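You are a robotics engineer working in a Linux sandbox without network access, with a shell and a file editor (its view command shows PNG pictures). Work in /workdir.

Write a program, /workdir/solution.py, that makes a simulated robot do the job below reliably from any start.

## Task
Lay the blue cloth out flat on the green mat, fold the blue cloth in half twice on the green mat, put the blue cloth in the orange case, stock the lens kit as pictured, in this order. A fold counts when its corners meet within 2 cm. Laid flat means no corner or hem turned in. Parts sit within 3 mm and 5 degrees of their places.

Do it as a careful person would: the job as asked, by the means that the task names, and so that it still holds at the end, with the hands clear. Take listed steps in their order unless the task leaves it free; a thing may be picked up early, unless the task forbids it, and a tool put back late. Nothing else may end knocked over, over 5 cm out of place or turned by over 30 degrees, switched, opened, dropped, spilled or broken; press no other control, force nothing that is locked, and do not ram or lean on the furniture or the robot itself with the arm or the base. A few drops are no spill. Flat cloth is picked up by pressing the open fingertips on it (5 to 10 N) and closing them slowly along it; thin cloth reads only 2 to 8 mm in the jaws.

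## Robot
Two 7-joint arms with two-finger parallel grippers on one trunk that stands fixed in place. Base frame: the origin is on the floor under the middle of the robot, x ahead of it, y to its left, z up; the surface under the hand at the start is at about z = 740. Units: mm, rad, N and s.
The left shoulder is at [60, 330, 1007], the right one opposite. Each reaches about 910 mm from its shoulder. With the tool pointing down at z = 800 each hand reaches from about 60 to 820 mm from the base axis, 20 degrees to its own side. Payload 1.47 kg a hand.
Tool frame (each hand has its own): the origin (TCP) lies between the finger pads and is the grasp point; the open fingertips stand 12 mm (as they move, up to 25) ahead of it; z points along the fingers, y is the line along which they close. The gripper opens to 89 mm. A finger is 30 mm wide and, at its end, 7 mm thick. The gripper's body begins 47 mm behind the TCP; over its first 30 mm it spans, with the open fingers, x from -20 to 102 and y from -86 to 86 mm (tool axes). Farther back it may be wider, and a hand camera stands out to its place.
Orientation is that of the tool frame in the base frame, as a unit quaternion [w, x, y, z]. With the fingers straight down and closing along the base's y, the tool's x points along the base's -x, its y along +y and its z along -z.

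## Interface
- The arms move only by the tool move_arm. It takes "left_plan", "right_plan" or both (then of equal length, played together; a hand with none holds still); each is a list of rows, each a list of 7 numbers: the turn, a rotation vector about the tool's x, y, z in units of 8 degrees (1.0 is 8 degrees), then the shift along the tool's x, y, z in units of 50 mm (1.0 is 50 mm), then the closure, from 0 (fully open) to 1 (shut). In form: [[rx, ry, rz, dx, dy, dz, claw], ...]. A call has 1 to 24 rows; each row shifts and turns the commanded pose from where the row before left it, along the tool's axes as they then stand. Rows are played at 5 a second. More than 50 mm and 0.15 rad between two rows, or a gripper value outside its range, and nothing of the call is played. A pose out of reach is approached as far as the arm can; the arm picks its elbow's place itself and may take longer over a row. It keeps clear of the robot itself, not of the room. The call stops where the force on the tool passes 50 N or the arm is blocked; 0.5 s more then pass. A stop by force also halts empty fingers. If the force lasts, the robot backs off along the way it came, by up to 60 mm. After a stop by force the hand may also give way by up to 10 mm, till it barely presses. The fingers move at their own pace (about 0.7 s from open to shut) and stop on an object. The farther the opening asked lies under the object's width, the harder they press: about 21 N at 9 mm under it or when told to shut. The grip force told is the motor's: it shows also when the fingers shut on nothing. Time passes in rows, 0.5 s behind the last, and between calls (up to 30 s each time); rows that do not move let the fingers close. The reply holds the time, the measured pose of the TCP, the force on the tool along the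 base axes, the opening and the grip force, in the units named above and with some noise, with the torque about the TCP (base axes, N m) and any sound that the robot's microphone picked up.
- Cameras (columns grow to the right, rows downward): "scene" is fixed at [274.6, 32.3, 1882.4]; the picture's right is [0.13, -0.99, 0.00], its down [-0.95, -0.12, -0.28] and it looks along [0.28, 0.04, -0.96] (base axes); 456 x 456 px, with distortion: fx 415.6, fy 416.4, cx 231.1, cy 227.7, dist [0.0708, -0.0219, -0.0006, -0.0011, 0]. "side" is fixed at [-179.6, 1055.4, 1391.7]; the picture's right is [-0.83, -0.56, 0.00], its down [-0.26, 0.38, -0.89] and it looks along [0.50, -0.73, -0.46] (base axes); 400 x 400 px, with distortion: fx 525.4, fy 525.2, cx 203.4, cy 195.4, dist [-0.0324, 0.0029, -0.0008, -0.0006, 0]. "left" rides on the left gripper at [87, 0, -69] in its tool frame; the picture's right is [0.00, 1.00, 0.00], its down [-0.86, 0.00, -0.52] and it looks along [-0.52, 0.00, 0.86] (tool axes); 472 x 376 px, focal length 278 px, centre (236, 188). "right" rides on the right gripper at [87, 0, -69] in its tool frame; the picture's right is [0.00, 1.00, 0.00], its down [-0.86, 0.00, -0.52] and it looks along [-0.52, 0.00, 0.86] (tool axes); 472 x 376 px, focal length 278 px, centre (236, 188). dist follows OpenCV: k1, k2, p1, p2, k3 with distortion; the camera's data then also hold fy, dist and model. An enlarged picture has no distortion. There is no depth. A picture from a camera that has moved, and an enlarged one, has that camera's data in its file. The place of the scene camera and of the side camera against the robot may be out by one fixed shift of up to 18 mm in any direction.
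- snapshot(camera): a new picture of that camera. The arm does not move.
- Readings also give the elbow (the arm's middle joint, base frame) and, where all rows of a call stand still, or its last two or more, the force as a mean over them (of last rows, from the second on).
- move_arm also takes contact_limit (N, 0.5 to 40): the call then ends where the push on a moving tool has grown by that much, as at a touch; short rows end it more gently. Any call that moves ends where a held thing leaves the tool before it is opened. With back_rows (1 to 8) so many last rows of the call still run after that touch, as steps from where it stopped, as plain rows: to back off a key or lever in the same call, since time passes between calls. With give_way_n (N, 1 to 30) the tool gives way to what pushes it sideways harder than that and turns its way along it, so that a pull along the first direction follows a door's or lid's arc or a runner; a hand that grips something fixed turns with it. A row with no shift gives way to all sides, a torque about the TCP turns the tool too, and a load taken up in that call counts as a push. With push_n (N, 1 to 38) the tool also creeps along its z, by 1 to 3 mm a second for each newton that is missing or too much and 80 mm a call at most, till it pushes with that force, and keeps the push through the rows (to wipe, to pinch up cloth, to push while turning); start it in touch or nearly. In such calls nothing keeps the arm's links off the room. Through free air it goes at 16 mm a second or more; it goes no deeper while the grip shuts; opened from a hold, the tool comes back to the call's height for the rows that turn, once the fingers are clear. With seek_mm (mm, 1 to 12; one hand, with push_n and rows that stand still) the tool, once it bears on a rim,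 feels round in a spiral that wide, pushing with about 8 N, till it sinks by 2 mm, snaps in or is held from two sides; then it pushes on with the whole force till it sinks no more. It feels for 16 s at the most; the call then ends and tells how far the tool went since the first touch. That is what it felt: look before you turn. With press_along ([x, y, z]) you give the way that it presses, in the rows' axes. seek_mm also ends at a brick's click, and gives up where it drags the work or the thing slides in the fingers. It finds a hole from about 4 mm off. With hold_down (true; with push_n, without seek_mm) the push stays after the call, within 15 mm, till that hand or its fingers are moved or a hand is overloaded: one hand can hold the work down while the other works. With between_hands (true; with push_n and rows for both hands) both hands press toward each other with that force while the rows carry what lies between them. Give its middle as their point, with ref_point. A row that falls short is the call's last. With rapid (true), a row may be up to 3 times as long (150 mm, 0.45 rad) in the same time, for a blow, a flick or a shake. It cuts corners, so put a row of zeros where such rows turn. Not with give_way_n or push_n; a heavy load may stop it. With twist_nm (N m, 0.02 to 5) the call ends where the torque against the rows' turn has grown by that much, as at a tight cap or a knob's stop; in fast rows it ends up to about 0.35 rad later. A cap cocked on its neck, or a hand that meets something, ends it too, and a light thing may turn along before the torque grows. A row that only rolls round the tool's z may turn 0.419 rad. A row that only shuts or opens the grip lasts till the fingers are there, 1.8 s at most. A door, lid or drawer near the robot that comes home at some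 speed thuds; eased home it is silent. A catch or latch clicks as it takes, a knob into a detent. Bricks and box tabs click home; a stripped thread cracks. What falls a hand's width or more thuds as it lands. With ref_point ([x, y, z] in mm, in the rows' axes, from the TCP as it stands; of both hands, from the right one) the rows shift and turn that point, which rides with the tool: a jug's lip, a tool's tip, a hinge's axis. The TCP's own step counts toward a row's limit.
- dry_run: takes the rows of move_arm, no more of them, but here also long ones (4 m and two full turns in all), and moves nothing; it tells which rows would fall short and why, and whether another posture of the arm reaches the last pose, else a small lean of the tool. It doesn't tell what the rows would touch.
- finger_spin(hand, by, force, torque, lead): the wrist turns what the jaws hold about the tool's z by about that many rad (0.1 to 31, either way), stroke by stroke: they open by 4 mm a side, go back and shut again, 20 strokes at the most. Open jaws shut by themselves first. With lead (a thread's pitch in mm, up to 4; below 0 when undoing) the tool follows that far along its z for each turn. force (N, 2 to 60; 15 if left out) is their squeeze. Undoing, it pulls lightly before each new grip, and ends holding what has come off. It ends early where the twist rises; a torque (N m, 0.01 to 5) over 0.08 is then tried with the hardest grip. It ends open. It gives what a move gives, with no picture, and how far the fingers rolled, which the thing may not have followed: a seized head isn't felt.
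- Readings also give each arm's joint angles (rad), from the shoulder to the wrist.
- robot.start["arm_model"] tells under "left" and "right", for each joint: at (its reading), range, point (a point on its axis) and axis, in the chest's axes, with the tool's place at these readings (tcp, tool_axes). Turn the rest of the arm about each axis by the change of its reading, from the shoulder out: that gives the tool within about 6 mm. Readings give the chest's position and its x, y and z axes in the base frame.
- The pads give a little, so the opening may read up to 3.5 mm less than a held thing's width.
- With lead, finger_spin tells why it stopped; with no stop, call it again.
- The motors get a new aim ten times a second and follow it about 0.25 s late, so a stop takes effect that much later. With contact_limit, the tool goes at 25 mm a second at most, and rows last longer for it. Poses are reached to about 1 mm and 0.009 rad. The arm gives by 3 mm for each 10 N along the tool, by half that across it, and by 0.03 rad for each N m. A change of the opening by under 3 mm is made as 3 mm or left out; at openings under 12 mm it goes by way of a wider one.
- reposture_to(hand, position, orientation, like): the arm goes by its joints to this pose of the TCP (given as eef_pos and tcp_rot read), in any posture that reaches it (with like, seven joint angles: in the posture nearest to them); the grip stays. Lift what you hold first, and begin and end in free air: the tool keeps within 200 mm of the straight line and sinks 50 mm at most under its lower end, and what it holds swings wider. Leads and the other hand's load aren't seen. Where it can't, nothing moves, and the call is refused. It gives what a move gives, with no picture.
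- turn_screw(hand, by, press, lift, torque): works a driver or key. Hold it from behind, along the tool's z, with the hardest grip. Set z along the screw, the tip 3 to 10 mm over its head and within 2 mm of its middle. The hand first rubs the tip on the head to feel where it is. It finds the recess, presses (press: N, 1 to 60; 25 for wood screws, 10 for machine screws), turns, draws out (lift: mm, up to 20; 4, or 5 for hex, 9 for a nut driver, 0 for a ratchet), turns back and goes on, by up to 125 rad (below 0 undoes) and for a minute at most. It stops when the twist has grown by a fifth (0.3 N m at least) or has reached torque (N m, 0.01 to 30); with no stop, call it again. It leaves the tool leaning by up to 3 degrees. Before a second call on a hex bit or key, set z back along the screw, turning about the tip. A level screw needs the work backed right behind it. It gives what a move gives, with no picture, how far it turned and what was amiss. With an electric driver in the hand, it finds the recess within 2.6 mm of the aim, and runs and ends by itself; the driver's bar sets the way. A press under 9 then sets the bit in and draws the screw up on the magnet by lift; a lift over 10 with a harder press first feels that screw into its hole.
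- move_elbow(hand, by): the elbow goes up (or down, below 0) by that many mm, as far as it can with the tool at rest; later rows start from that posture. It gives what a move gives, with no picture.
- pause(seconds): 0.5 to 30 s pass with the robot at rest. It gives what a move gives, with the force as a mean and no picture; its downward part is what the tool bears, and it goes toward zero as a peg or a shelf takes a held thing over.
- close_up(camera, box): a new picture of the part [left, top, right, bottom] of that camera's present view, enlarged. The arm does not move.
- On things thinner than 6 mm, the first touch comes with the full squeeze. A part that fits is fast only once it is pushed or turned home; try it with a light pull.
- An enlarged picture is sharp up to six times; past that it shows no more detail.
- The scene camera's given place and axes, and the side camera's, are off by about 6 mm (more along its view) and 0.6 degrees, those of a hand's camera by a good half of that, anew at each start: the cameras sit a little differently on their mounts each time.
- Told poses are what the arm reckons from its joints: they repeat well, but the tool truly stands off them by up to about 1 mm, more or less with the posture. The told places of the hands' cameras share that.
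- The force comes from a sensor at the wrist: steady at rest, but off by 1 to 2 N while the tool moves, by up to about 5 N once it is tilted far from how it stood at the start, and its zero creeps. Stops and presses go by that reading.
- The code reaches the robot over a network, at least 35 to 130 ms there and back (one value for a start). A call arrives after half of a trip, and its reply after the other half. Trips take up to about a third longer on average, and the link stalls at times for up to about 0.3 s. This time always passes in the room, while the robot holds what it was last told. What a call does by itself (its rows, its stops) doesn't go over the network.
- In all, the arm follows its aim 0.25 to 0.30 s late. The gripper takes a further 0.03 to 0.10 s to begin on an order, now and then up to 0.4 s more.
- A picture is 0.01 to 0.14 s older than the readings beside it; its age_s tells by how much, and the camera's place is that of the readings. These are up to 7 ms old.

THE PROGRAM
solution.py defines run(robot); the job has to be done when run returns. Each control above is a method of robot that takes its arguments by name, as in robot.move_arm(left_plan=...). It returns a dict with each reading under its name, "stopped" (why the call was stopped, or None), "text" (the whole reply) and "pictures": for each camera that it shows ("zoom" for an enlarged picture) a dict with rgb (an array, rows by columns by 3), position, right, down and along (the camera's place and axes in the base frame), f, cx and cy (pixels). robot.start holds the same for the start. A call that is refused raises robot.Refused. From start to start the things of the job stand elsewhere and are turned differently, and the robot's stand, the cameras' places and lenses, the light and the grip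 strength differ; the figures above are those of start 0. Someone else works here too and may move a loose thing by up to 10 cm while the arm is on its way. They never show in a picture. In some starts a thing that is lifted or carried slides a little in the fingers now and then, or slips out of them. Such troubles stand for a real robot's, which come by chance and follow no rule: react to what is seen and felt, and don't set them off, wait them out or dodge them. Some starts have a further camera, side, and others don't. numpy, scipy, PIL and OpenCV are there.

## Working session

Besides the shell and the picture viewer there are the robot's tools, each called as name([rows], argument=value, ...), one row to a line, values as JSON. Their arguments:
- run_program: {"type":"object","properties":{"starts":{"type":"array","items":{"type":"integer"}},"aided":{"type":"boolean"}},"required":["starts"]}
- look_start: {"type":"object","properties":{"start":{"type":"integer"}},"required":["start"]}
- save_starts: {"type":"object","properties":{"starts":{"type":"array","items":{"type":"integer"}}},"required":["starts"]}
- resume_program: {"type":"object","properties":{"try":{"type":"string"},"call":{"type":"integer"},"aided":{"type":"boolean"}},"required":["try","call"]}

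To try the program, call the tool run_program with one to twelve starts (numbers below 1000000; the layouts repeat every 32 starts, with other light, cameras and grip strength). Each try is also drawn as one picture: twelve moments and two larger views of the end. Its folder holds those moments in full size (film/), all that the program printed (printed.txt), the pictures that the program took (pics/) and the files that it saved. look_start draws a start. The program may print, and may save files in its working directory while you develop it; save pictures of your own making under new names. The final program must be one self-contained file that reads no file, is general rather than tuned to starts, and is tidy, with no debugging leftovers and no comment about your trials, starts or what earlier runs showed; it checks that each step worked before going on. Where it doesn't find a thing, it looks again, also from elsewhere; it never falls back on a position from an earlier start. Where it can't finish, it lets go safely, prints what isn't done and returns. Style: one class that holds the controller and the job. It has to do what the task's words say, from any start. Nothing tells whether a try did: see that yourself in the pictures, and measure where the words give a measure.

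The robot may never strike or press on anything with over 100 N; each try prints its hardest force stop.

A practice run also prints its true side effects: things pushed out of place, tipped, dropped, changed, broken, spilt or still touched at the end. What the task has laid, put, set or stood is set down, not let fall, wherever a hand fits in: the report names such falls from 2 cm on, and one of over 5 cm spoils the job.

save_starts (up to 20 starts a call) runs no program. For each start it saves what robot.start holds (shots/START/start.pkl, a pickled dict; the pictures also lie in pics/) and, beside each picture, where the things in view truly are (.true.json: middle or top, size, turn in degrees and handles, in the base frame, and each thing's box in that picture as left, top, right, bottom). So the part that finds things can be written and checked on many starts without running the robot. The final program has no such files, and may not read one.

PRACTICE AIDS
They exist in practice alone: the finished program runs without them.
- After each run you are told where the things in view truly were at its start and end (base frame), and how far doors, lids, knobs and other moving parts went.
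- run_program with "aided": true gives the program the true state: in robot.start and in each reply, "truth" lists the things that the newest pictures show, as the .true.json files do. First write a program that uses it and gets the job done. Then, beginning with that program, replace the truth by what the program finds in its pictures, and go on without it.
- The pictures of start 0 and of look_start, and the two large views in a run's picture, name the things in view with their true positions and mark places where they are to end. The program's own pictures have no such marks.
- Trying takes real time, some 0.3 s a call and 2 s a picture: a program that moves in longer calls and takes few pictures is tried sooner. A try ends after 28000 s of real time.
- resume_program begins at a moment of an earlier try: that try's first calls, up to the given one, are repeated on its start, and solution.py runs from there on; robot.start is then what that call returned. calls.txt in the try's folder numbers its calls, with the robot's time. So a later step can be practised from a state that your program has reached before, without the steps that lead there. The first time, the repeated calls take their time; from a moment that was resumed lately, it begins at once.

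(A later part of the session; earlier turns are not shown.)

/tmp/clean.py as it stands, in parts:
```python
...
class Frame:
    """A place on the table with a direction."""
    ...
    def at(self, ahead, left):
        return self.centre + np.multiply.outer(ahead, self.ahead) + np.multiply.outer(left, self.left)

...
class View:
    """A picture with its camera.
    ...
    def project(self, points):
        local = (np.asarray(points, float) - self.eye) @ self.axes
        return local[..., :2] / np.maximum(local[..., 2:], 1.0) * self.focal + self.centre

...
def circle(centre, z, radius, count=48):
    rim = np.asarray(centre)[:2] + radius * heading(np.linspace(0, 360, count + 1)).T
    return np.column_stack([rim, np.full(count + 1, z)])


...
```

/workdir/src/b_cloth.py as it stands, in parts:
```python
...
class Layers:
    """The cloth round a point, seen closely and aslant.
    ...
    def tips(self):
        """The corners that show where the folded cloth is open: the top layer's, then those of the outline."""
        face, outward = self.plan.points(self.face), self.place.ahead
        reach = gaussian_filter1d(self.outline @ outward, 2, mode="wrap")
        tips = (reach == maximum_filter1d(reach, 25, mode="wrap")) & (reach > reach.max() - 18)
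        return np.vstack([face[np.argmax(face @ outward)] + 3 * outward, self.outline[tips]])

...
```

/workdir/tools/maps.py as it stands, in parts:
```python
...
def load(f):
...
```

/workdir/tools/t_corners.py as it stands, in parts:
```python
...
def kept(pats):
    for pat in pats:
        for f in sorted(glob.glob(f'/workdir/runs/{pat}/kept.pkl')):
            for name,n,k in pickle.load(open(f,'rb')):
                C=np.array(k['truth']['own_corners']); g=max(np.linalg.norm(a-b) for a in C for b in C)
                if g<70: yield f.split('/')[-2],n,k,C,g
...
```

run_program(starts=[100,101,102,103,104,105,106,107,108,109,110,111], aided=true)

```text
start 100: the program ran to its end; ended at 1443 s after 613 calls; force stops 0; side effects: none; picture: runs/104_start100/film.png
truly, at the start (base frame, mm): blue cloth middle [691.0, 106.0, 760.0], its own corners [[667.0, 211.0, 745.0], [649.0, 127.0, 741.0], [657.0, 1.0, 741.0], [754.0, 132.0, 741.0]], 22% lying open; green mat top [725.0, 5.0, 740.0], turned 90.0 degrees; orange case top [677.0, -203.0, 744.0], turned 83.0 degrees; lens kit case middle [673.0, -241.0, 754.0], turned -97.0 degrees; lens fluid bottle middle [636.0, -12.0, 778.0], turned -131.0 degrees; swab tube middle [482.0, -136.0, 781.0], turned 146.0 degrees; tissue pot middle [485.0, -227.0, 763.0], turned -95.0 degrees; pen torch middle [436.0, -50.0, 772.0], turned -126.0 degrees; pocket microscope middle [591.0, -435.0, 764.0], turned -172.0 degrees; guide frame middle [635.0, -720.0, 745.0], turned -94.0 degrees
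truly, at the end (base frame, mm): blue cloth middle [606.0, 173.0, 745.0], its own corners [[715.0, 31.0, 741.0], [712.0, 314.0, 741.0], [467.0, 318.0, 747.0], [482.0, 43.0, 750.0]], 83% lying open; green mat top [725.0, 5.0, 740.0], turned 90.0 degrees; orange case top [677.0, -203.0, 744.0], turned 83.0 degrees; lens kit case middle [673.0, -241.0, 754.0], turned -97.0 degrees; lens fluid bottle middle [483.0, -411.0, 778.0], turned -171.0 degrees; swab tube middle [462.0, -151.0, 781.0], turned 145.0 degrees; tissue pot middle [485.0, -227.0, 763.0], turned -95.0 degrees; pen torch middle [472.0, -320.0, 772.0], turned -162.0 degrees; pocket microscope middle [591.0, -435.0, 764.0], turned -172.0 degrees; leaflet middle [937.0, -148.0, 873.0], turned -87.0 degrees; burnt lens middle [785.0, 640.0, 755.0], turned 90.0 degrees; lens coaster middle [785.0, 640.0, 743.0], turned -90.0 degrees
e e m m m 22 D d1 l367/2 A s351/2/3 a43 P0 A s258/2/3 a52 60 W 63 T 74 A s261/2/2 79 g 88 u54/0 u42/0 90 x 88 u32/0 u26/0 90 x 89 u29/0 u25/0 91 x 91 u32/0 u23/0 ! 93 T e 86 g 98 u18/0 97 u18/0 98 u17/0 98 u18/0 98 u18/0 98 u17/0 e 98 u17/0 97 ! 97 ! 97 ! 97 D d0 l340/2 A s328/2/3 a37 45 D d3 l365/3 A s356/3/3 a35 P0 A s222/2/3 a61 65 T 80 g 95 u27/0 u9/0 97 x 95 g 96 u14/0 u7/0 95 e u14/0 e u8/0 97 u14/0 97 u11/0 u6/0 97 u12/0 e 97 u11/0 97 u12/0 98 A s264/2/2 TimeoutError() 2637s

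start 101: the program ran to its end; ended at 570 s after 260 calls; force stops 0; side effects: none; picture: runs/104_start101/film.png
truly, at the start (base frame, mm): blue cloth middle [560.0, 102.0, 763.0], its own corners [[509.0, 191.0, 744.0], [515.0, 94.0, 740.0], [576.0, -18.0, 741.0], [630.0, 146.0, 740.0]], 26% lying open; green mat top [625.0, 5.0, 740.0], turned 90.0 degrees; orange case top [594.0, -307.0, 744.0], turned 81.0 degrees; lens kit case middle [587.0, -345.0, 754.0], turned -99.0 degrees; lens fluid bottle middle [379.0, -378.0, 778.0], turned -163.0 degrees; swab tube middle [401.0, -202.0, 781.0], turned -69.0 degrees; tissue pot middle [550.0, -80.0, 763.0], turned 4.0 degrees; pen torch middle [362.0, -118.0, 772.0], turned -86.0 degrees; pocket microscope middle [414.0, -442.0, 764.0], turned 95.0 degrees; guide frame middle [535.0, -720.0, 745.0], turned -94.0 degrees
truly, at the end (base frame, mm): blue cloth middle [417.0, 147.0, 744.0], its own corners [[378.0, 233.0, 749.0], [367.0, 230.0, 742.0], [376.0, 230.0, 743.0], [371.0, 224.0, 741.0]], 27% lying open; green mat top [625.0, 5.0, 740.0], turned 90.0 degrees; orange case top [594.0, -307.0, 744.0], turned 81.0 degrees; lens kit case middle [587.0, -345.0, 754.0], turned -99.0 degrees; lens fluid bottle middle [379.0, -378.0, 778.0], turned -163.0 degrees; swab tube middle [358.0, -198.0, 781.0], turned -66.0 degrees; tissue pot middle [369.0, -289.0, 763.0], turned -24.0 degrees; pen torch middle [349.0, -439.0, 772.0], turned -143.0 degrees; pocket microscope middle [414.0, -442.0, 764.0], turned 95.0 degrees
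e e m m m ! m 26 D d1 l373/2 A s365/2/2 a40 P0 A s248/2/2 a60 66 T 84 g 96 u16/0 u15/0 e 99 x 100 F [17] G c28 e [[13]] ! [[13]] ! [[13]] ! [[13]] ! [[13]] ! [[13]] ! [[13]] ! [[13]] ! [[13]] ! [[13]] ! Trouble('the left hand did not get to [309. 302. 867.]') 934s

start 102: the program ran to its end; ended at 1119 s after 467 calls; force stops 0; side effects: none; picture: runs/104_start102/film.png
truly, at the start (base frame, mm): blue cloth middle [643.0, 160.0, 762.0], its own corners [[657.0, 243.0, 746.0], [606.0, 171.0, 741.0], [593.0, 72.0, 741.0], [700.0, 153.0, 743.0]], 21% lying open; green mat top [725.0, 5.0, 740.0], turned 90.0 degrees; orange case top [700.0, -164.0, 744.0], turned 95.0 degrees; lens kit case middle [703.0, -202.0, 754.0], turned -85.0 degrees; lens fluid bottle middle [510.0, -47.0, 778.0], turned 46.0 degrees; swab tube middle [488.0, -206.0, 781.0], turned -158.0 degrees; tissue pot middle [439.0, 11.0, 763.0], turned -132.0 degrees; pen torch middle [438.0, -407.0, 772.0], turned 84.0 degrees; pocket microscope middle [523.0, -356.0, 764.0], turned 171.0 degrees
truly, at the end (base frame, mm): blue cloth middle [668.0, 151.0, 748.0], its own corners [[663.0, 3.0, 753.0], [694.0, 17.0, 756.0], [665.0, 285.0, 748.0], [505.0, 241.0, 746.0]], 52% lying open; green mat top [725.0, 5.0, 740.0], turned 90.0 degrees; orange case top [700.0, -164.0, 744.0], turned 95.0 degrees; lens kit case middle [703.0, -202.0, 754.0], turned -85.0 degrees; lens fluid bottle middle [474.0, -289.0, 778.0], turned 15.0 degrees; swab tube middle [488.0, -206.0, 781.0], turned -158.0 degrees; tissue pot middle [584.0, -418.0, 763.0], turned 168.0 degrees; pen torch middle [438.0, -407.0, 772.0], turned 84.0 degrees; pocket microscope middle [523.0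, -356.0, 764.0], turned 171.0 degrees; leaflet middle [940.0, -193.0, 873.0], turned -91.0 degrees
e e ! m m ! m 21 D d2 l255/3 A s256/3/6 a40 44 T 46 D d1 l225/3 30 D d-1 l322/2 A s335/2/2 a33 37 D d2 l223/2 22 D d-1 l370/2 A s386/2/3 a38 P0 A s244/2/3 a54 59 W 62 T 70 A s254/2/2 81 g 94 u17/0 u12/0 e 96 u11/0 u8/0 96 u18/0 u12/0 e 96 x 99 F [30] G c16 ! [26] G c16 ! [26] G c16 ! [27] D d0 l230/2 [40] D d-1 l316/2 A s322/2/3 a46 P0 A s249/2/3 a45 TimeoutError() 2602s

start 103: the program ran to its end; ended at 1124 s after 443 calls; force stops 0; side effects: none; picture: runs/104_start103/film.png
truly, at the start (base frame, mm): blue cloth middle [741.0, 313.0, 760.0], its own corners [[676.0, 399.0, 741.0], [698.0, 289.0, 741.0], [721.0, 180.0, 741.0], [765.0, 347.0, 741.0]], 24% lying open; green mat top [775.0, 105.0, 740.0], turned 90.0 degrees; orange case top [735.0, -340.0, 744.0], turned -94.0 degrees; lens kit case middle [738.0, -301.0, 754.0], turned 86.0 degrees; lens fluid bottle middle [572.0, -157.0, 778.0], turned -170.0 degrees; swab tube middle [508.0, -32.0, 781.0], turned -102.0 degrees; tissue pot middle [720.0, -107.0, 763.0], turned 33.0 degrees; pen torch middle [496.0, -235.0, 772.0], turned -123.0 degrees; pocket microscope middle [548.0, -332.0, 764.0], turned 32.0 degrees
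truly, at the end (base frame, mm): blue cloth middle [713.0, 81.0, 746.0], its own corners [[780.0, -99.0, 744.0], [798.0, 150.0, 761.0], [577.0, 130.0, 741.0], [794.0, 127.0, 753.0]], 37% lying open; green mat top [775.0, 105.0, 740.0], turned 90.0 degrees; orange case top [735.0, -340.0, 744.0], turned -94.0 degrees; lens kit case middle [738.0, -301.0, 754.0], turned 86.0 degrees; lens fluid bottle middle [491.0, -189.0, 778.0], turned -111.0 degrees; swab tube middle [500.0, -301.0, 781.0], turned -132.0 degrees; tissue pot middle [491.0, -351.0, 763.0], turned 22.0 degrees; pen torch middle [496.0, -235.0, 772.0], turned -123.0 degrees; pocket microscope middle [548.0, -332.0, 764.0], turned 32.0 degrees; leaflet middle [978.0, -142.0, 873.0], turned -86.0 degrees
e e m m m 24 D d3 l285/3 A s327/3/2 a38 P0 A s303/2/2 a78 81 T 84 g 99 g 97 x 100 F [10] G c23 e [[14]] {14} ~15/10 {17} ~8/6 ok C k11 [[13]] {13} ~4/3 ok |t529| ! d-1 24 D d2 l187/3 22 D d-1 l308/2 A s313/2/2 a39 P0 A s260/2/2 a27 33 D d1 l334/3 A s352/3/2 a41 P0 A s256/2/2 a32 38 D d6 l332/3 A s335/3/2 a48 50 D d0 l290/2 A s282/2/3 a28 32 D d4 l322/3 A s323/3/2 a27 P0 A s234/2/2 a33 TimeoutError() 2828s

start 104: the program ran to its end; ended at 1038 s after 420 calls; force stops 0; side effects: none; picture: runs/104_start104/film.png
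truly, at the start (base frame, mm): blue cloth middle [614.0, 302.0, 763.0], its own corners [[580.0, 386.0, 746.0], [586.0, 288.0, 741.0], [628.0, 192.0, 741.0], [672.0, 336.0, 742.0]], 20% lying open; green mat top [675.0, 105.0, 740.0], turned 90.0 degrees; orange case top [621.0, -122.0, 744.0], turned 14.0 degrees; lens kit case middle [584.0, -131.0, 754.0], turned -166.0 degrees; lens fluid bottle middle [507.0, 131.0, 778.0], turned 107.0 degrees; swab tube middle [502.0, -338.0, 781.0], turned 110.0 degrees; tissue pot middle [665.0, 73.0, 763.0], turned 145.0 degrees; pen torch middle [391.0, -272.0, 772.0], turned 51.0 degrees; pocket microscope middle [564.0, 107.0, 764.0], turned 151.0 degrees
truly, at the end (base frame, mm): blue cloth middle [535.0, 214.0, 743.0], its own corners [[673.0, 66.0, 752.0], [634.0, 303.0, 741.0], [399.0, 368.0, 741.0], [386.0, 79.0, 741.0]], 92% lying open; green mat top [675.0, 105.0, 740.0], turned 90.0 degrees; orange case top [621.0, -122.0, 744.0], turned 14.0 degrees; lens kit case middle [584.0, -131.0, 754.0], turned -166.0 degrees; lens fluid bottle middle [628.0, -309.0, 778.0], turned 83.0 degrees; swab tube middle [502.0, -338.0, 781.0], turned 110.0 degrees; tissue pot middle [568.0, -338.0, 763.0], turned 110.0 degrees; pen torch middle [391.0, -272.0, 772.0], turned 51.0 degrees; pocket microscope middle [427.0, -328.0, 764.0], turned 110.0 degrees; burnt lens middle [735.0, 740.0, 755.0], turned 90.0 degrees; lens coaster middle [735.0, 740.0, 743.0], turned -90.0 degrees
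e e m m m 20 D d2 l238/2 25 D d-1 l224/4 33 D d-1 l324/2 A s319/2/2 a53 55 W 59 ! 59 D d0 l328/2 A s326/2/2 a37 P0 A s255/2/2 a75 79 T 82 g 95 x 100 F [12] G c29 e [[13]] {13} ~0/0 ok C k17 [[10]] {10} ~5/3 ok |t680| ! d-1 25 D d3 l214/2 28 D d-1 l263/3 A s258/3/4 a23 32 D d3 l277/3 A s276/3/2 a54 e 60 T e 80 g 97 u13/0 u12/0 TimeoutError() 2630s

start 105: the program ran to its end; ended at 1263 s after 550 calls; force stops 0; side effects: none; picture: runs/104_start105/film.png
truly, at the start (base frame, mm): blue cloth middle [635.0, 169.0, 757.0], its own corners [[588.0, 265.0, 742.0], [580.0, 172.0, 741.0], [577.0, 62.0, 741.0], [697.0, 166.0, 740.0]], 24% lying open; green mat top [725.0, 5.0, 740.0], turned 90.0 degrees; orange case top [697.0, -146.0, 744.0], turned 96.0 degrees; lens kit case middle [701.0, -185.0, 754.0], turned -84.0 degrees; lens fluid bottle middle [544.0, -12.0, 778.0], turned 73.0 degrees; swab tube middle [525.0, -76.0, 781.0], turned 57.0 degrees; tissue pot middle [625.0, -418.0, 763.0], turned -173.0 degrees; pen torch middle [444.0, -449.0, 772.0], turned 167.0 degrees; pocket microscope middle [474.0, -143.0, 764.0], turned -146.0 degrees
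truly, at the end (base frame, mm): blue cloth middle [512.0, 141.0, 744.0], its own corners [[471.0, 227.0, 741.0], [465.0, 219.0, 755.0], [459.0, 225.0, 744.0], [474.0, 232.0, 741.0]], 26% lying open; green mat top [725.0, 5.0, 740.0], turned 90.0 degrees; orange case top [697.0, -146.0, 744.0], turned 96.0 degrees; lens kit case middle [701.0, -185.0, 754.0], turned -84.0 degrees; lens fluid bottle middle [501.0, -348.0, 778.0], turned 37.0 degrees; swab tube middle [502.0, -238.0, 781.0], turned 40.0 degrees; tissue pot middle [625.0, -418.0, 763.0], turned -173.0 degrees; pen torch middle [444.0, -449.0, 772.0], turned 167.0 degrees; pocket microscope middle [474.0, -143.0, 764.0], turned -146.0 degrees
e e m m 24 D d2 ! 24 D d1 l377/2 A s372/2/2 a40 P0 A s246/2/2 a61 65 W 67 T 68 W 73 A s281/2/7 74 W 78 T e 77 g 98 x 99 x 99 F [2] G c28 e [[14]] {14} ~14/7 {14} ~12/3 ok C k6 [[13]] {13} ~13/9 {10} ~7/5 ok |t669| ! d-1 22 D d2 l240/2 A s221/2/3 a43 48 W 49 T 75 g 94 u15/0 u14/0 89 ! 89 ! 89 ! 89 D d0 l316/2 A s318/2/2 a47 P0 A s248/10/2 a74 79 T 82 g 97 x 99 x 100 F [15] G c24 [[17]] {17} ~15/9 {19} ~15/6 {19} ~17/5 no C ! TimeoutError() 2643s

start 106: the program ran to its end; ended at 1674 s after 719 calls; force stops 0; side effects: none; picture: runs/104_start106/film.png
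truly, at the start (base frame, mm): blue cloth middle [644.0, 365.0, 760.0], its own corners [[626.0, 452.0, 743.0], [592.0, 360.0, 742.0], [576.0, 297.0, 741.0], [697.0, 345.0, 741.0]], 21% lying open; green mat top [675.0, 155.0, 740.0], turned 90.0 degrees; orange case top [606.0, -228.0, 744.0], turned -110.0 degrees; lens kit case middle [619.0, -192.0, 754.0], turned 70.0 degrees; lens fluid bottle middle [477.0, 29.0, 778.0], turned -90.0 degrees; swab tube middle [584.0, 174.0, 781.0], turned -170.0 degrees; tissue pot middle [447.0, 108.0, 763.0], turned -30.0 degrees; pen torch middle [422.0, -111.0, 772.0], turned 33.0 degrees; pocket microscope middle [427.0, -30.0, 764.0], turned -100.0 degrees; leaflet middle [882.0, -33.0, 873.0], turned -89.0 degrees; guide frame middle [585.0, -570.0, 745.0], turned -94.0 degrees
truly, at the end (base frame, mm): blue cloth middle [595.0, 166.0, 746.0], its own corners [[560.0, 21.0, 746.0], [443.0, 262.0, 741.0], [645.0, 303.0, 742.0], [657.0, 38.0, 750.0]], 64% lying open; green mat top [675.0, 155.0, 740.0], turned 90.0 degrees; orange case top [606.0, -228.0, 744.0], turned -110.0 degrees; lens kit case middle [619.0, -192.0, 754.0], turned 70.0 degrees; lens fluid bottle middle [390.0, -161.0, 778.0], turned -64.0 degrees; swab tube middle [419.0, -221.0, 781.0], turned 163.0 degrees; tissue pot middle [399.0, -290.0, 763.0], turned -52.0 degrees; pen torch middle [390.0, -110.0, 772.0], turned 76.0 degrees; pocket microscope middle [438.0, -180.0, 764.0], turned -118.0 degrees; leaflet middle [882.0, -33.0, 873.0], turned -89.0 degrees
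e e m m m m m 21 D d3 l254/2 A s274/2/2 a35 P0 A s248/2/2 a35 38 D d1 l277/3 A s288/3/3 a37 P0 A s245/2/3 a57 65 W 67 T 72 A s283/2/3 84 g 94 u31/0 u12/0 98 g e 98 u32/0 e 98 u31/0 98 u31/0 98 u30/0 e 98 u32/0 97 g 99 u32/0 98 u30/0 e 98 u27/0 98 u27/0 98 u30/0 e 97 u29/0 u7/0 93 T 77 g 90 u32/0 u29/0 92 u27/0 u12/0 95 u16/0 u12/0 96 u14/0 u12/0 97 u13/0 u9/0 98 u12/0 u7/0 99 u11/0 100 g 99 u12/0 100 u10/0 100 u10/0 100 u10/0 100 u10/0 100 u11/0 100 u10/0 100 ! 100 ! 100 ! 100 D d0 l318/2 A s324/2/2 a29 P0 A s245/2/2 a55 TimeoutError() 2824s

start 107: the program ran to its end; ended at 268 s after 153 calls; force stops 0; side effects: none; picture: runs/104_start107/film.png
truly, at the start (base frame, mm): blue cloth middle [685.0, 277.0, 762.0], its own corners [[654.0, 384.0, 745.0], [633.0, 294.0, 740.0], [643.0, 172.0, 741.0], [775.0, 247.0, 741.0]], 23% lying open; green mat top [725.0, 105.0, 740.0], turned 90.0 degrees; orange case top [714.0, -154.0, 744.0], turned 83.0 degrees; lens kit case middle [710.0, -193.0, 754.0], turned -97.0 degrees; lens fluid bottle middle [534.0, -318.0, 778.0], turned 31.0 degrees; swab tube middle [557.0, -11.0, 781.0], turned 142.0 degrees; tissue pot middle [480.0, 35.0, 763.0], turned 155.0 degrees; pen torch middle [458.0, -221.0, 772.0], turned 36.0 degrees; pocket microscope middle [467.0, -59.0, 764.0], turned -133.0 degrees
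truly, at the end (base frame, mm): blue cloth middle [685.0, 277.0, 762.0], its own corners [[654.0, 384.0, 745.0], [633.0, 294.0, 740.0], [643.0, 172.0, 741.0], [775.0, 247.0, 741.0]], 23% lying open; green mat top [725.0, 105.0, 740.0], turned 90.0 degrees; orange case top [714.0, -154.0, 744.0], turned 83.0 degrees; lens kit case middle [710.0, -193.0, 754.0], turned -97.0 degrees; lens fluid bottle middle [534.0, -318.0, 778.0], turned 31.0 degrees; swab tube middle [528.0, -230.0, 781.0], turned 121.0 degrees; tissue pot middle [497.0, -150.0, 763.0], turned 137.0 degrees; pen torch middle [458.0, -221.0, 772.0], turned 36.0 degrees; pocket microscope middle [526.0, -117.0, 752.0], turned -128.0 degrees; leaflet middle [949.0, -123.0, 873.0], turned -90.0 degrees
e e m m ! ! ! ! ! ! ! ! ! ! ! Trouble('Making room did not work for the pocket microscope') 290s

start 108: the program ran to its end; ended at 1124 s after 450 calls; force stops 0; side effects: none; picture: runs/104_start108/film.png
truly, at the start (base frame, mm): blue cloth middle [658.0, 107.0, 760.0], its own corners [[645.0, 207.0, 746.0], [617.0, 132.0, 741.0], [615.0, 0.0, 741.0], [745.0, 119.0, 740.0]], 24% lying open; green mat top [675.0, -45.0, 740.0], turned 90.0 degrees; orange case top [633.0, -300.0, 744.0], turned 94.0 degrees; lens kit case middle [636.0, -338.0, 754.0], turned -86.0 degrees; lens fluid bottle middle [482.0, -402.0, 778.0], turned 111.0 degrees; swab tube middle [460.0, -481.0, 781.0], turned 115.0 degrees; tissue pot middle [419.0, -396.0, 763.0], turned 99.0 degrees; pen torch middle [501.0, -93.0, 772.0], turned -63.0 degrees; pocket microscope middle [426.0, -164.0, 764.0], turned -112.0 degrees
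truly, at the end (base frame, mm): blue cloth middle [635.0, 143.0, 752.0], its own corners [[625.0, 4.0, 760.0], [636.0, 137.0, 777.0], [483.0, 194.0, 742.0], [663.0, 263.0, 744.0]], 32% lying open; green mat top [675.0, -45.0, 740.0], turned 90.0 degrees; orange case top [633.0, -300.0, 744.0], turned 94.0 degrees; lens kit case middle [636.0, -338.0, 754.0], turned -86.0 degrees; lens fluid bottle middle [482.0, -402.0, 778.0], turned 111.0 degrees; swab tube middle [460.0, -481.0, 781.0], turned 115.0 degrees; tissue pot middle [419.0, -396.0, 763.0], turned 99.0 degrees; pen torch middle [419.0, -313.0, 772.0], turned -88.0 degrees; pocket microscope middle [400.0, -251.0, 764.0], turned -123.0 degrees; leaflet middle [891.0, -245.0, 873.0], turned -91.0 degrees
e e m m 24 D d2 l362/2 A s360/2/2 a41 P0 A s246/2/2 a56 68 W 71 T 69 W ! 68 W 71 A s247/2/2 66 T e 75 g 97 x 98 F [37] ! D d-1 l325/2 A s317/2/2 a38 P0 A s237/2/2 a71 81 T e 78 g 96 x 99 F [29] G c28 ! [29] G c24 e [[35]] {35} ~27/19 {37} ~7/5 ok ! D d-1 l233/2 [40] D d-1 l255/3 A s281/3/2 a46 P0 A s251/2/2 a37 41 D d3 l259/4 A s268/3/3 a35 P0 A s244/2/3 a28 TimeoutError() 2819s

start 109: the program ran to its end; ended at 708 s after 300 calls; force stops 0; side effects: none; picture: runs/104_start109/film.png
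truly, at the start (base frame, mm): blue cloth middle [644.0, 225.0, 760.0], its own corners [[590.0, 294.0, 743.0], [608.0, 205.0, 741.0], [652.0, 99.0, 741.0], [695.0, 235.0, 741.0]], 23% lying open; green mat top [625.0, 5.0, 740.0], turned 90.0 degrees; orange case top [574.0, -203.0, 744.0], turned 85.0 degrees; lens kit case middle [570.0, -241.0, 754.0], turned -95.0 degrees; lens fluid bottle middle [505.0, 29.0, 778.0], turned 85.0 degrees; swab tube middle [501.0, -441.0, 781.0], turned -128.0 degrees; tissue pot middle [509.0, -42.0, 763.0], turned -55.0 degrees; pen torch middle [385.0, -429.0, 772.0], turned -101.0 degrees; pocket microscope middle [387.0, -383.0, 764.0], turned 73.0 degrees; guide frame middle [535.0, -720.0, 745.0], turned -94.0 degrees; leaflet middle [825.0, -193.0, 873.0], turned -90.0 degrees
truly, at the end (base frame, mm): blue cloth middle [415.0, 142.0, 744.0], its own corners [[374.0, 228.0, 741.0], [360.0, 226.0, 742.0], [377.0, 227.0, 741.0], [371.0, 226.0, 741.0]], 27% lying open; green mat top [625.0, 5.0, 740.0], turned 90.0 degrees; orange case top [574.0, -203.0, 744.0], turned 85.0 degrees; lens kit case middle [570.0, -241.0, 754.0], turned -95.0 degrees; lens fluid bottle middle [380.0, -237.0, 778.0], turned 43.0 degrees; swab tube middle [501.0, -441.0, 781.0], turned -128.0 degrees; tissue pot middle [359.0, -158.0, 763.0], turned -88.0 degrees; pen torch middle [385.0, -429.0, 772.0], turned -101.0 degrees; pocket microscope middle [387.0, -383.0, 764.0], turned 73.0 degrees
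e e m m 23 D d1 l383/2 A s380/2/2 a41 P0 A s246/3/2 a28 34 D d2 l186/3 [23] D d-1 l211/2 [32] D d-1 l204/4 28 D d-1 l302/3 A s307/3/2 a39 P0 A s239/10/2 a73 78 T 80 g 95 x 100 F [8] G c24 e [[17]] ! [[17]] ! [[17]] ! [[17]] ! [[17]] ! [[17]] ! [[17]] ! [[17]] ! [[17]] ! [[17]] ! Trouble('the left hand did not get to [311. 294. 867.]') 1622s

start 110: the program ran to its end; ended at 1133 s after 463 calls; force stops 0; side effects: none; picture: runs/104_start110/film.png
truly, at the start (base frame, mm): blue cloth middle [627.0, -12.0, 762.0], its own corners [[585.0, 70.0, 742.0], [581.0, -25.0, 741.0], [645.0, -141.0, 741.0], [726.0, 48.0, 741.0]], 26% lying open; green mat top [675.0, -195.0, 740.0], turned 90.0 degrees; orange case top [654.0, -460.0, 744.0], turned 82.0 degrees; lens kit case middle [648.0, -498.0, 754.0], turned -98.0 degrees; lens fluid bottle middle [440.0, -330.0, 778.0], turned 69.0 degrees; swab tube middle [527.0, -308.0, 781.0], turned -157.0 degrees; tissue pot middle [485.0, -401.0, 763.0], turned -135.0 degrees; pen torch middle [471.0, -605.0, 772.0], turned -140.0 degrees; pocket microscope middle [428.0, -513.0, 764.0], turned 123.0 degrees
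truly, at the end (base frame, mm): blue cloth middle [612.0, 3.0, 743.0], its own corners [[730.0, -160.0, 746.0], [483.0, -110.0, 753.0], [478.0, 159.0, 748.0], [680.0, 112.0, 746.0]], 80% lying open; green mat top [675.0, -195.0, 740.0], turned 90.0 degrees; orange case top [654.0, -460.0, 744.0], turned 82.0 degrees; lens kit case middle [648.0, -498.0, 754.0], turned -98.0 degrees; lens fluid bottle middle [414.0, -358.0, 778.0], turned 65.0 degrees; swab tube middle [413.0, -438.0, 781.0], turned -177.0 degrees; tissue pot middle [403.0, -638.0, 763.0], turned -167.0 degrees; pen torch middle [471.0, -605.0, 772.0], turned -140.0 degrees; pocket microscope middle [428.0, -513.0, 764.0], turned 123.0 degrees; leaflet middle [896.0, -405.0, 873.0], turned -90.0 degrees
e e m m m 26 D d1 l299/2 A s348/2/2 a31 P0 A s241/2/2 a29 32 D d2 l330/2 A s333/2/3 a33 P0 A s233/2/3 a26 e 31 D d3 l309/2 A s321/2/2 a44 P0 A s253/2/2 a67 72 W 75 T 82 g 98 x 100 F [36] ! D d-1 l344/2 A s339/2/2 a36 P0 A s243/2/2 a65 68 T 78 g 91 u45/0 u29/0 93 u46/0 u7/0 95 u38/0 u6/0 95 g 98 u15/0 98 F 52 ! D d-1 l369/2 A s358/2/2 a41 P0 A s246/11/2 a75 TimeoutError() 2679s

start 111: the program ran to its end; ended at 1429 s after 639 calls; force stops 0; side effects: none; picture: runs/104_start111/film.png
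truly, at the start (base frame, mm): blue cloth middle [653.0, 268.0, 764.0], its own corners [[610.0, 354.0, 746.0], [611.0, 267.0, 740.0], [665.0, 166.0, 741.0], [713.0, 317.0, 741.0]], 22% lying open; green mat top [675.0, 105.0, 740.0], turned 90.0 degrees; orange case top [660.0, -157.0, 744.0], turned 95.0 degrees; lens kit case middle [663.0, -195.0, 754.0], turned -85.0 degrees; lens fluid bottle middle [464.0, -44.0, 778.0], turned 152.0 degrees; swab tube middle [590.0, 180.0, 781.0], turned -68.0 degrees; tissue pot middle [449.0, -120.0, 763.0], turned 147.0 degrees; pen torch middle [511.0, -17.0, 772.0], turned -177.0 degrees; pocket microscope middle [553.0, 131.0, 764.0], turned 158.0 degrees
truly, at the end (base frame, mm): blue cloth middle [599.0, 169.0, 744.0], its own corners [[696.0, 326.0, 749.0], [444.0, 300.0, 741.0], [482.0, 8.0, 741.0], [688.0, 57.0, 748.0]], 82% lying open; green mat top [675.0, 105.0, 740.0], turned 90.0 degrees; orange case top [660.0, -157.0, 744.0], turned 95.0 degrees; lens kit case middle [663.0, -195.0, 754.0], turned -85.0 degrees; lens fluid bottle middle [511.0, -328.0, 778.0], turned 117.0 degrees; swab tube middle [450.0, -290.0, 781.0], turned -106.0 degrees; tissue pot middle [409.0, -140.0, 763.0], turned 168.0 degrees; pen torch middle [489.0, -229.0, 772.0], turned 161.0 degrees; pocket microscope middle [421.0, -209.0, 764.0], turned 135.0 degrees; leaflet middle [895.0, -142.0, 873.0], turned -89.0 degrees; burnt lens middle [735.0, 740.0, 755.0], turned 90.0 degrees
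e e m m m m m 22 D d2 l258/3 A s290/3/2 a30 P0 A s249/2/2 a58 63 W 63 T 76 g 97 u14/0 u10/0 98 u9/0 99 u8/0 98 u8/0 98 u8/0 99 u8/0 98 u9/0 98 A s265/2/2 89 g 100 u11/0 u6/0 99 u10/0 99 u10/0 100 g 100 F [15] G ! [15] G ! [15] G c24 [[21]] ! [[21]] {21} ~0/0 ok C ! [[19]] {19} ~0/0 ok C k5 [[20]] big156 {20} ~17/12 {19} ~9/6 no |t949| ! d-1 40 D d3 l325/3 A s328/3/2 a39 P0 A s249/2/2 a71 75 W 76 T 81 g 96 u14/0 u13/0 e 96 u12/0 u9/0 97 u10/0 u7/0 98 u10/0 98 u9/0 98 u8/0 98 u8/0 97 A s265/2/2 TimeoutError() 2607s
```

```bash
cd /workdir; for s in 100 101 102 104 105 106 107 108 109 110 111; do echo "== $s"; grep TELL runs/104_start$s/log.txt | cut -c9-150 | uniq -c; done; grep -h CLOSE runs/104_start*/log.txt
```

```text
== 100
      1 Handling the cloth: the fingers did not meet the table.
      3 Handling the cloth: the hem is out of the right hand's reach.
== 101
      1 Making room: stopped in row 4 (right hand): the held thing left the tool; the commanded pose is now the measured one.
      1 Handling the cloth: the left hand did not get to [308. 302. 867.].
      5 Handling the cloth: the left hand did not get to [309. 302. 867.].
      1 Handling the cloth: the left hand did not get to [309. 303. 867.].
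      1 Handling the cloth: the left hand did not get to [309. 302. 867.].
      1 Handling the cloth: the left hand did not get to [309. 303. 867.].
      1 Handling the cloth: the left hand did not get to [309. 302. 867.].
== 102
      1 Making room: the tissue pot is not in the fingers.
      1 Making room: stopped in row 7 (right hand): the held thing left the tool; the commanded pose is now the measured one.
      3 Handling the cloth: the fingers did not get both corners flat.
== 104
      1 Handling the cloth: the hem is out of the right hand's reach.
      1 The cloth does not lie neatly folded: it is opened again.
== 105
      1 Handling the cloth: stopped in row 17 (left hand): the held thing left the tool; the commanded pose is now the measured one.
      1 The cloth does not lie neatly folded: it is opened again.
      3 Handling the cloth: the hem is out of the right hand's reach.
      1 Handling the cloth: the fingers did not get all the layers.
== 106
      3 Handling the cloth: the hem is out of the right hand's reach.
== 107
      1 Making room: the pocket microscope is not in the fingers.
     10 Making room: the fingers met something at the pocket microscope.
== 108
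      1 Handling the cloth: the right hand did not get to [579.  28. 898.].
      1 The cloth does not lie neatly folded: it is opened again.
      1 Handling the cloth: stopped in row 2 (left hand): the held thing left the tool; the commanded pose is now the measured one.
      1 The cloth does not lie neatly folded: it is opened again.
== 109
      4 Handling the cloth: the left hand did not get to [311. 294. 867.].
      1 Handling the cloth: the left hand did not get to [312. 295. 867.].
      1 Handling the cloth: the left hand did not get to [311. 294. 867.].
      1 Handling the cloth: the left hand did not get to [310. 294. 867.].
      3 Handling the cloth: the left hand did not get to [311. 294. 867.].
== 110
      2 The cloth does not lie neatly folded: it is opened again.
== 111
      1 Handling the cloth: the right hand did not get to [345. -49. 793.].
      1 Handling the cloth: the right hand did not get to [345. -48. 793.].
      1 Handling the cloth: the left hand did not get to [363. 299. 868.].
      1 Handling the cloth: the fingers did not get all the layers.
      1 The cloth does not lie neatly folded: it is opened again.
## CLOSE true 14 [[10, -4, 1], [6, 4, 1], [10, -9, 4], [18, 3, 1]] seen [[11, -8], [19, 4]]
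## CLOSE true 17 [[10, -2, 1], [6, 4, 1], [16, 1, 3], [22, 8, 1]] seen [[18, 1], [23, 8]]
## CLOSE true 13 [[15, -5, 6], [12, 2, 5], [14, -2, 17], [16, 0, 18]] seen [[12, -4], [16, -5]]
## CLOSE true 13 [[18, 1, 13], [12, 5, 1], [12, -1, 2], [14, 2, 5]] seen [[14, 2], [15, 1]]
## CLOSE true 10 [[10, 1, 15], [12, 5, 5], [10, 1, 5], [12, 0, 8]] seen [[8, 1], [13, 4], [11, -1]]
## CLOSE true 14 [[15, -6, 1], [14, 0, 1], [11, -4, 7], [20, 7, 5]] seen [[9, -4], [19, 8], [15, -5]]
## CLOSE true 14 [[15, -6, 1], [14, 0, 1], [15, 1, 6], [20, 7, 4]] seen [[14, 2], [19, 8], [15, -5]]
## CLOSE true 13 [[16, -3, 6], [19, 2, 5], [7, 0, 10], [15, 4, 9]] seen [[4, 1], [18, 3]]
## CLOSE true 10 [[17, -4, 5], [19, 2, 5], [13, 2, 10], [19, 5, 9]] seen [[11, 3], [18, 3], [16, -3]]
## CLOSE true 17 [[13, 4, 1], [8, 3, 15], [14, 11, 9], [18, -2, 1]] seen [[5, 0], [11, 12], [18, -1]]
## CLOSE true 19 [[13, 4, 1], [13, 8, 17], [18, 13, 5], [18, -2, 1]] seen [[10, 5], [17, 14], [18, -2]]
## CLOSE true 19 [[13, 4, 1], [16, 10, 16], [21, 14, 3], [18, -3, 1]] seen [[12, 6], [20, 15], [18, -2]]
## CLOSE true 35 [[21, -1, 2], [-14, -4, 1], [-3, -6, 13], [8, 2, 3]] seen [[-7, -8], [20, -2]]
## CLOSE true 37 [[23, 0, 1], [-14, -4, 1], [17, 3, 2], [12, 12, 4]] seen [[16, 2], [24, -1]]
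## CLOSE true 21 [[21, 5, 1], [21, 2, 2], [17, 1, 1], [1, 0, 1]] seen [[20, 6], [20, 6]]
## CLOSE true 19 [[19, 5, 2], [17, 2, 4], [18, 2, 1], [-1, 0, 1]] seen [[17, 6], [18, 6]]
## CLOSE true 20 [[13, -2, 11], [8, -6, 12], [19, 7, 5], [-1, 3, 6]] seen [[3, -4], [18, 7]]
## CLOSE true 19 [[16, 1, 10], [15, 0, 11], [19, 7, 5], [0, 4, 6]] seen [[11, 1], [18, 7]]
```

```bash
cd /workdir && cat > tools/t_close.py <<'EOF'
import sys,pickle,glob,numpy as np,cv2,time
sys.path.insert(0,'.'); import solution as S
who=sys.argv[1]; rows=[]
for spec in sys.argv[2:]:
    run,start,*sel=spec.split(':'); K=[(n,k) for name,n,k in pickle.load(open('runs/%s_start%s/kept.pkl'%(run,start),'rb')) if name=='close' and k['who']==who]
    if sel: K=[K[int(i)] for i in sel[0].split(',')]
    for n,k in K:
        v=S.View.__new__(S.View); v.__dict__.update(k['view']); F=S.Frame(*k['place']); C=np.array(k['truth']['own_corners'])
        im=v.rgb[:,:,::-1].astype(np.float32); im=np.clip(im*(200/np.percentile(im,98)),0,255).astype(np.uint8).copy()
        P=lambda p:tuple(int(x) for x in v.project([*p[:2],p[2] if len(p)>2 else 744]))
        for c in C: cv2.circle(im,P(c),3,(0,0,255),1)
        cv2.arrowedLine(im,P(F.centre),P(F.at(6,0)),(0,255,255),1)
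        try:
            L=S.Layers(v,F,4)
            if who=='corner_gap':
                for i,c in enumerate(L.tips()): cv2.circle(im,P(c),7 if i==0 else 4,(255,255,255) if i==0 else (0,255,255),1)
        except Exception as e: print(e)
        im=cv2.resize(im,(400,320),interpolation=cv2.INTER_AREA); cv2.putText(im,'%s:%d'%(start,n),(4,14),0,.5,(255,255,255),1); rows.append(im)
rows+=[rows[0]*0]*(-len(rows)%4)
cv2.imwrite('view/a.png',np.vstack([np.hstack(rows[i:i+4]) for i in range(0,len(rows),4)]))
EOF
python3 tools/t_close.py unroll 104:100:0,1,2,3,7,9,16,18 104:106:0,1,2,3,10,14,22,26
```

```text
(no output)
```

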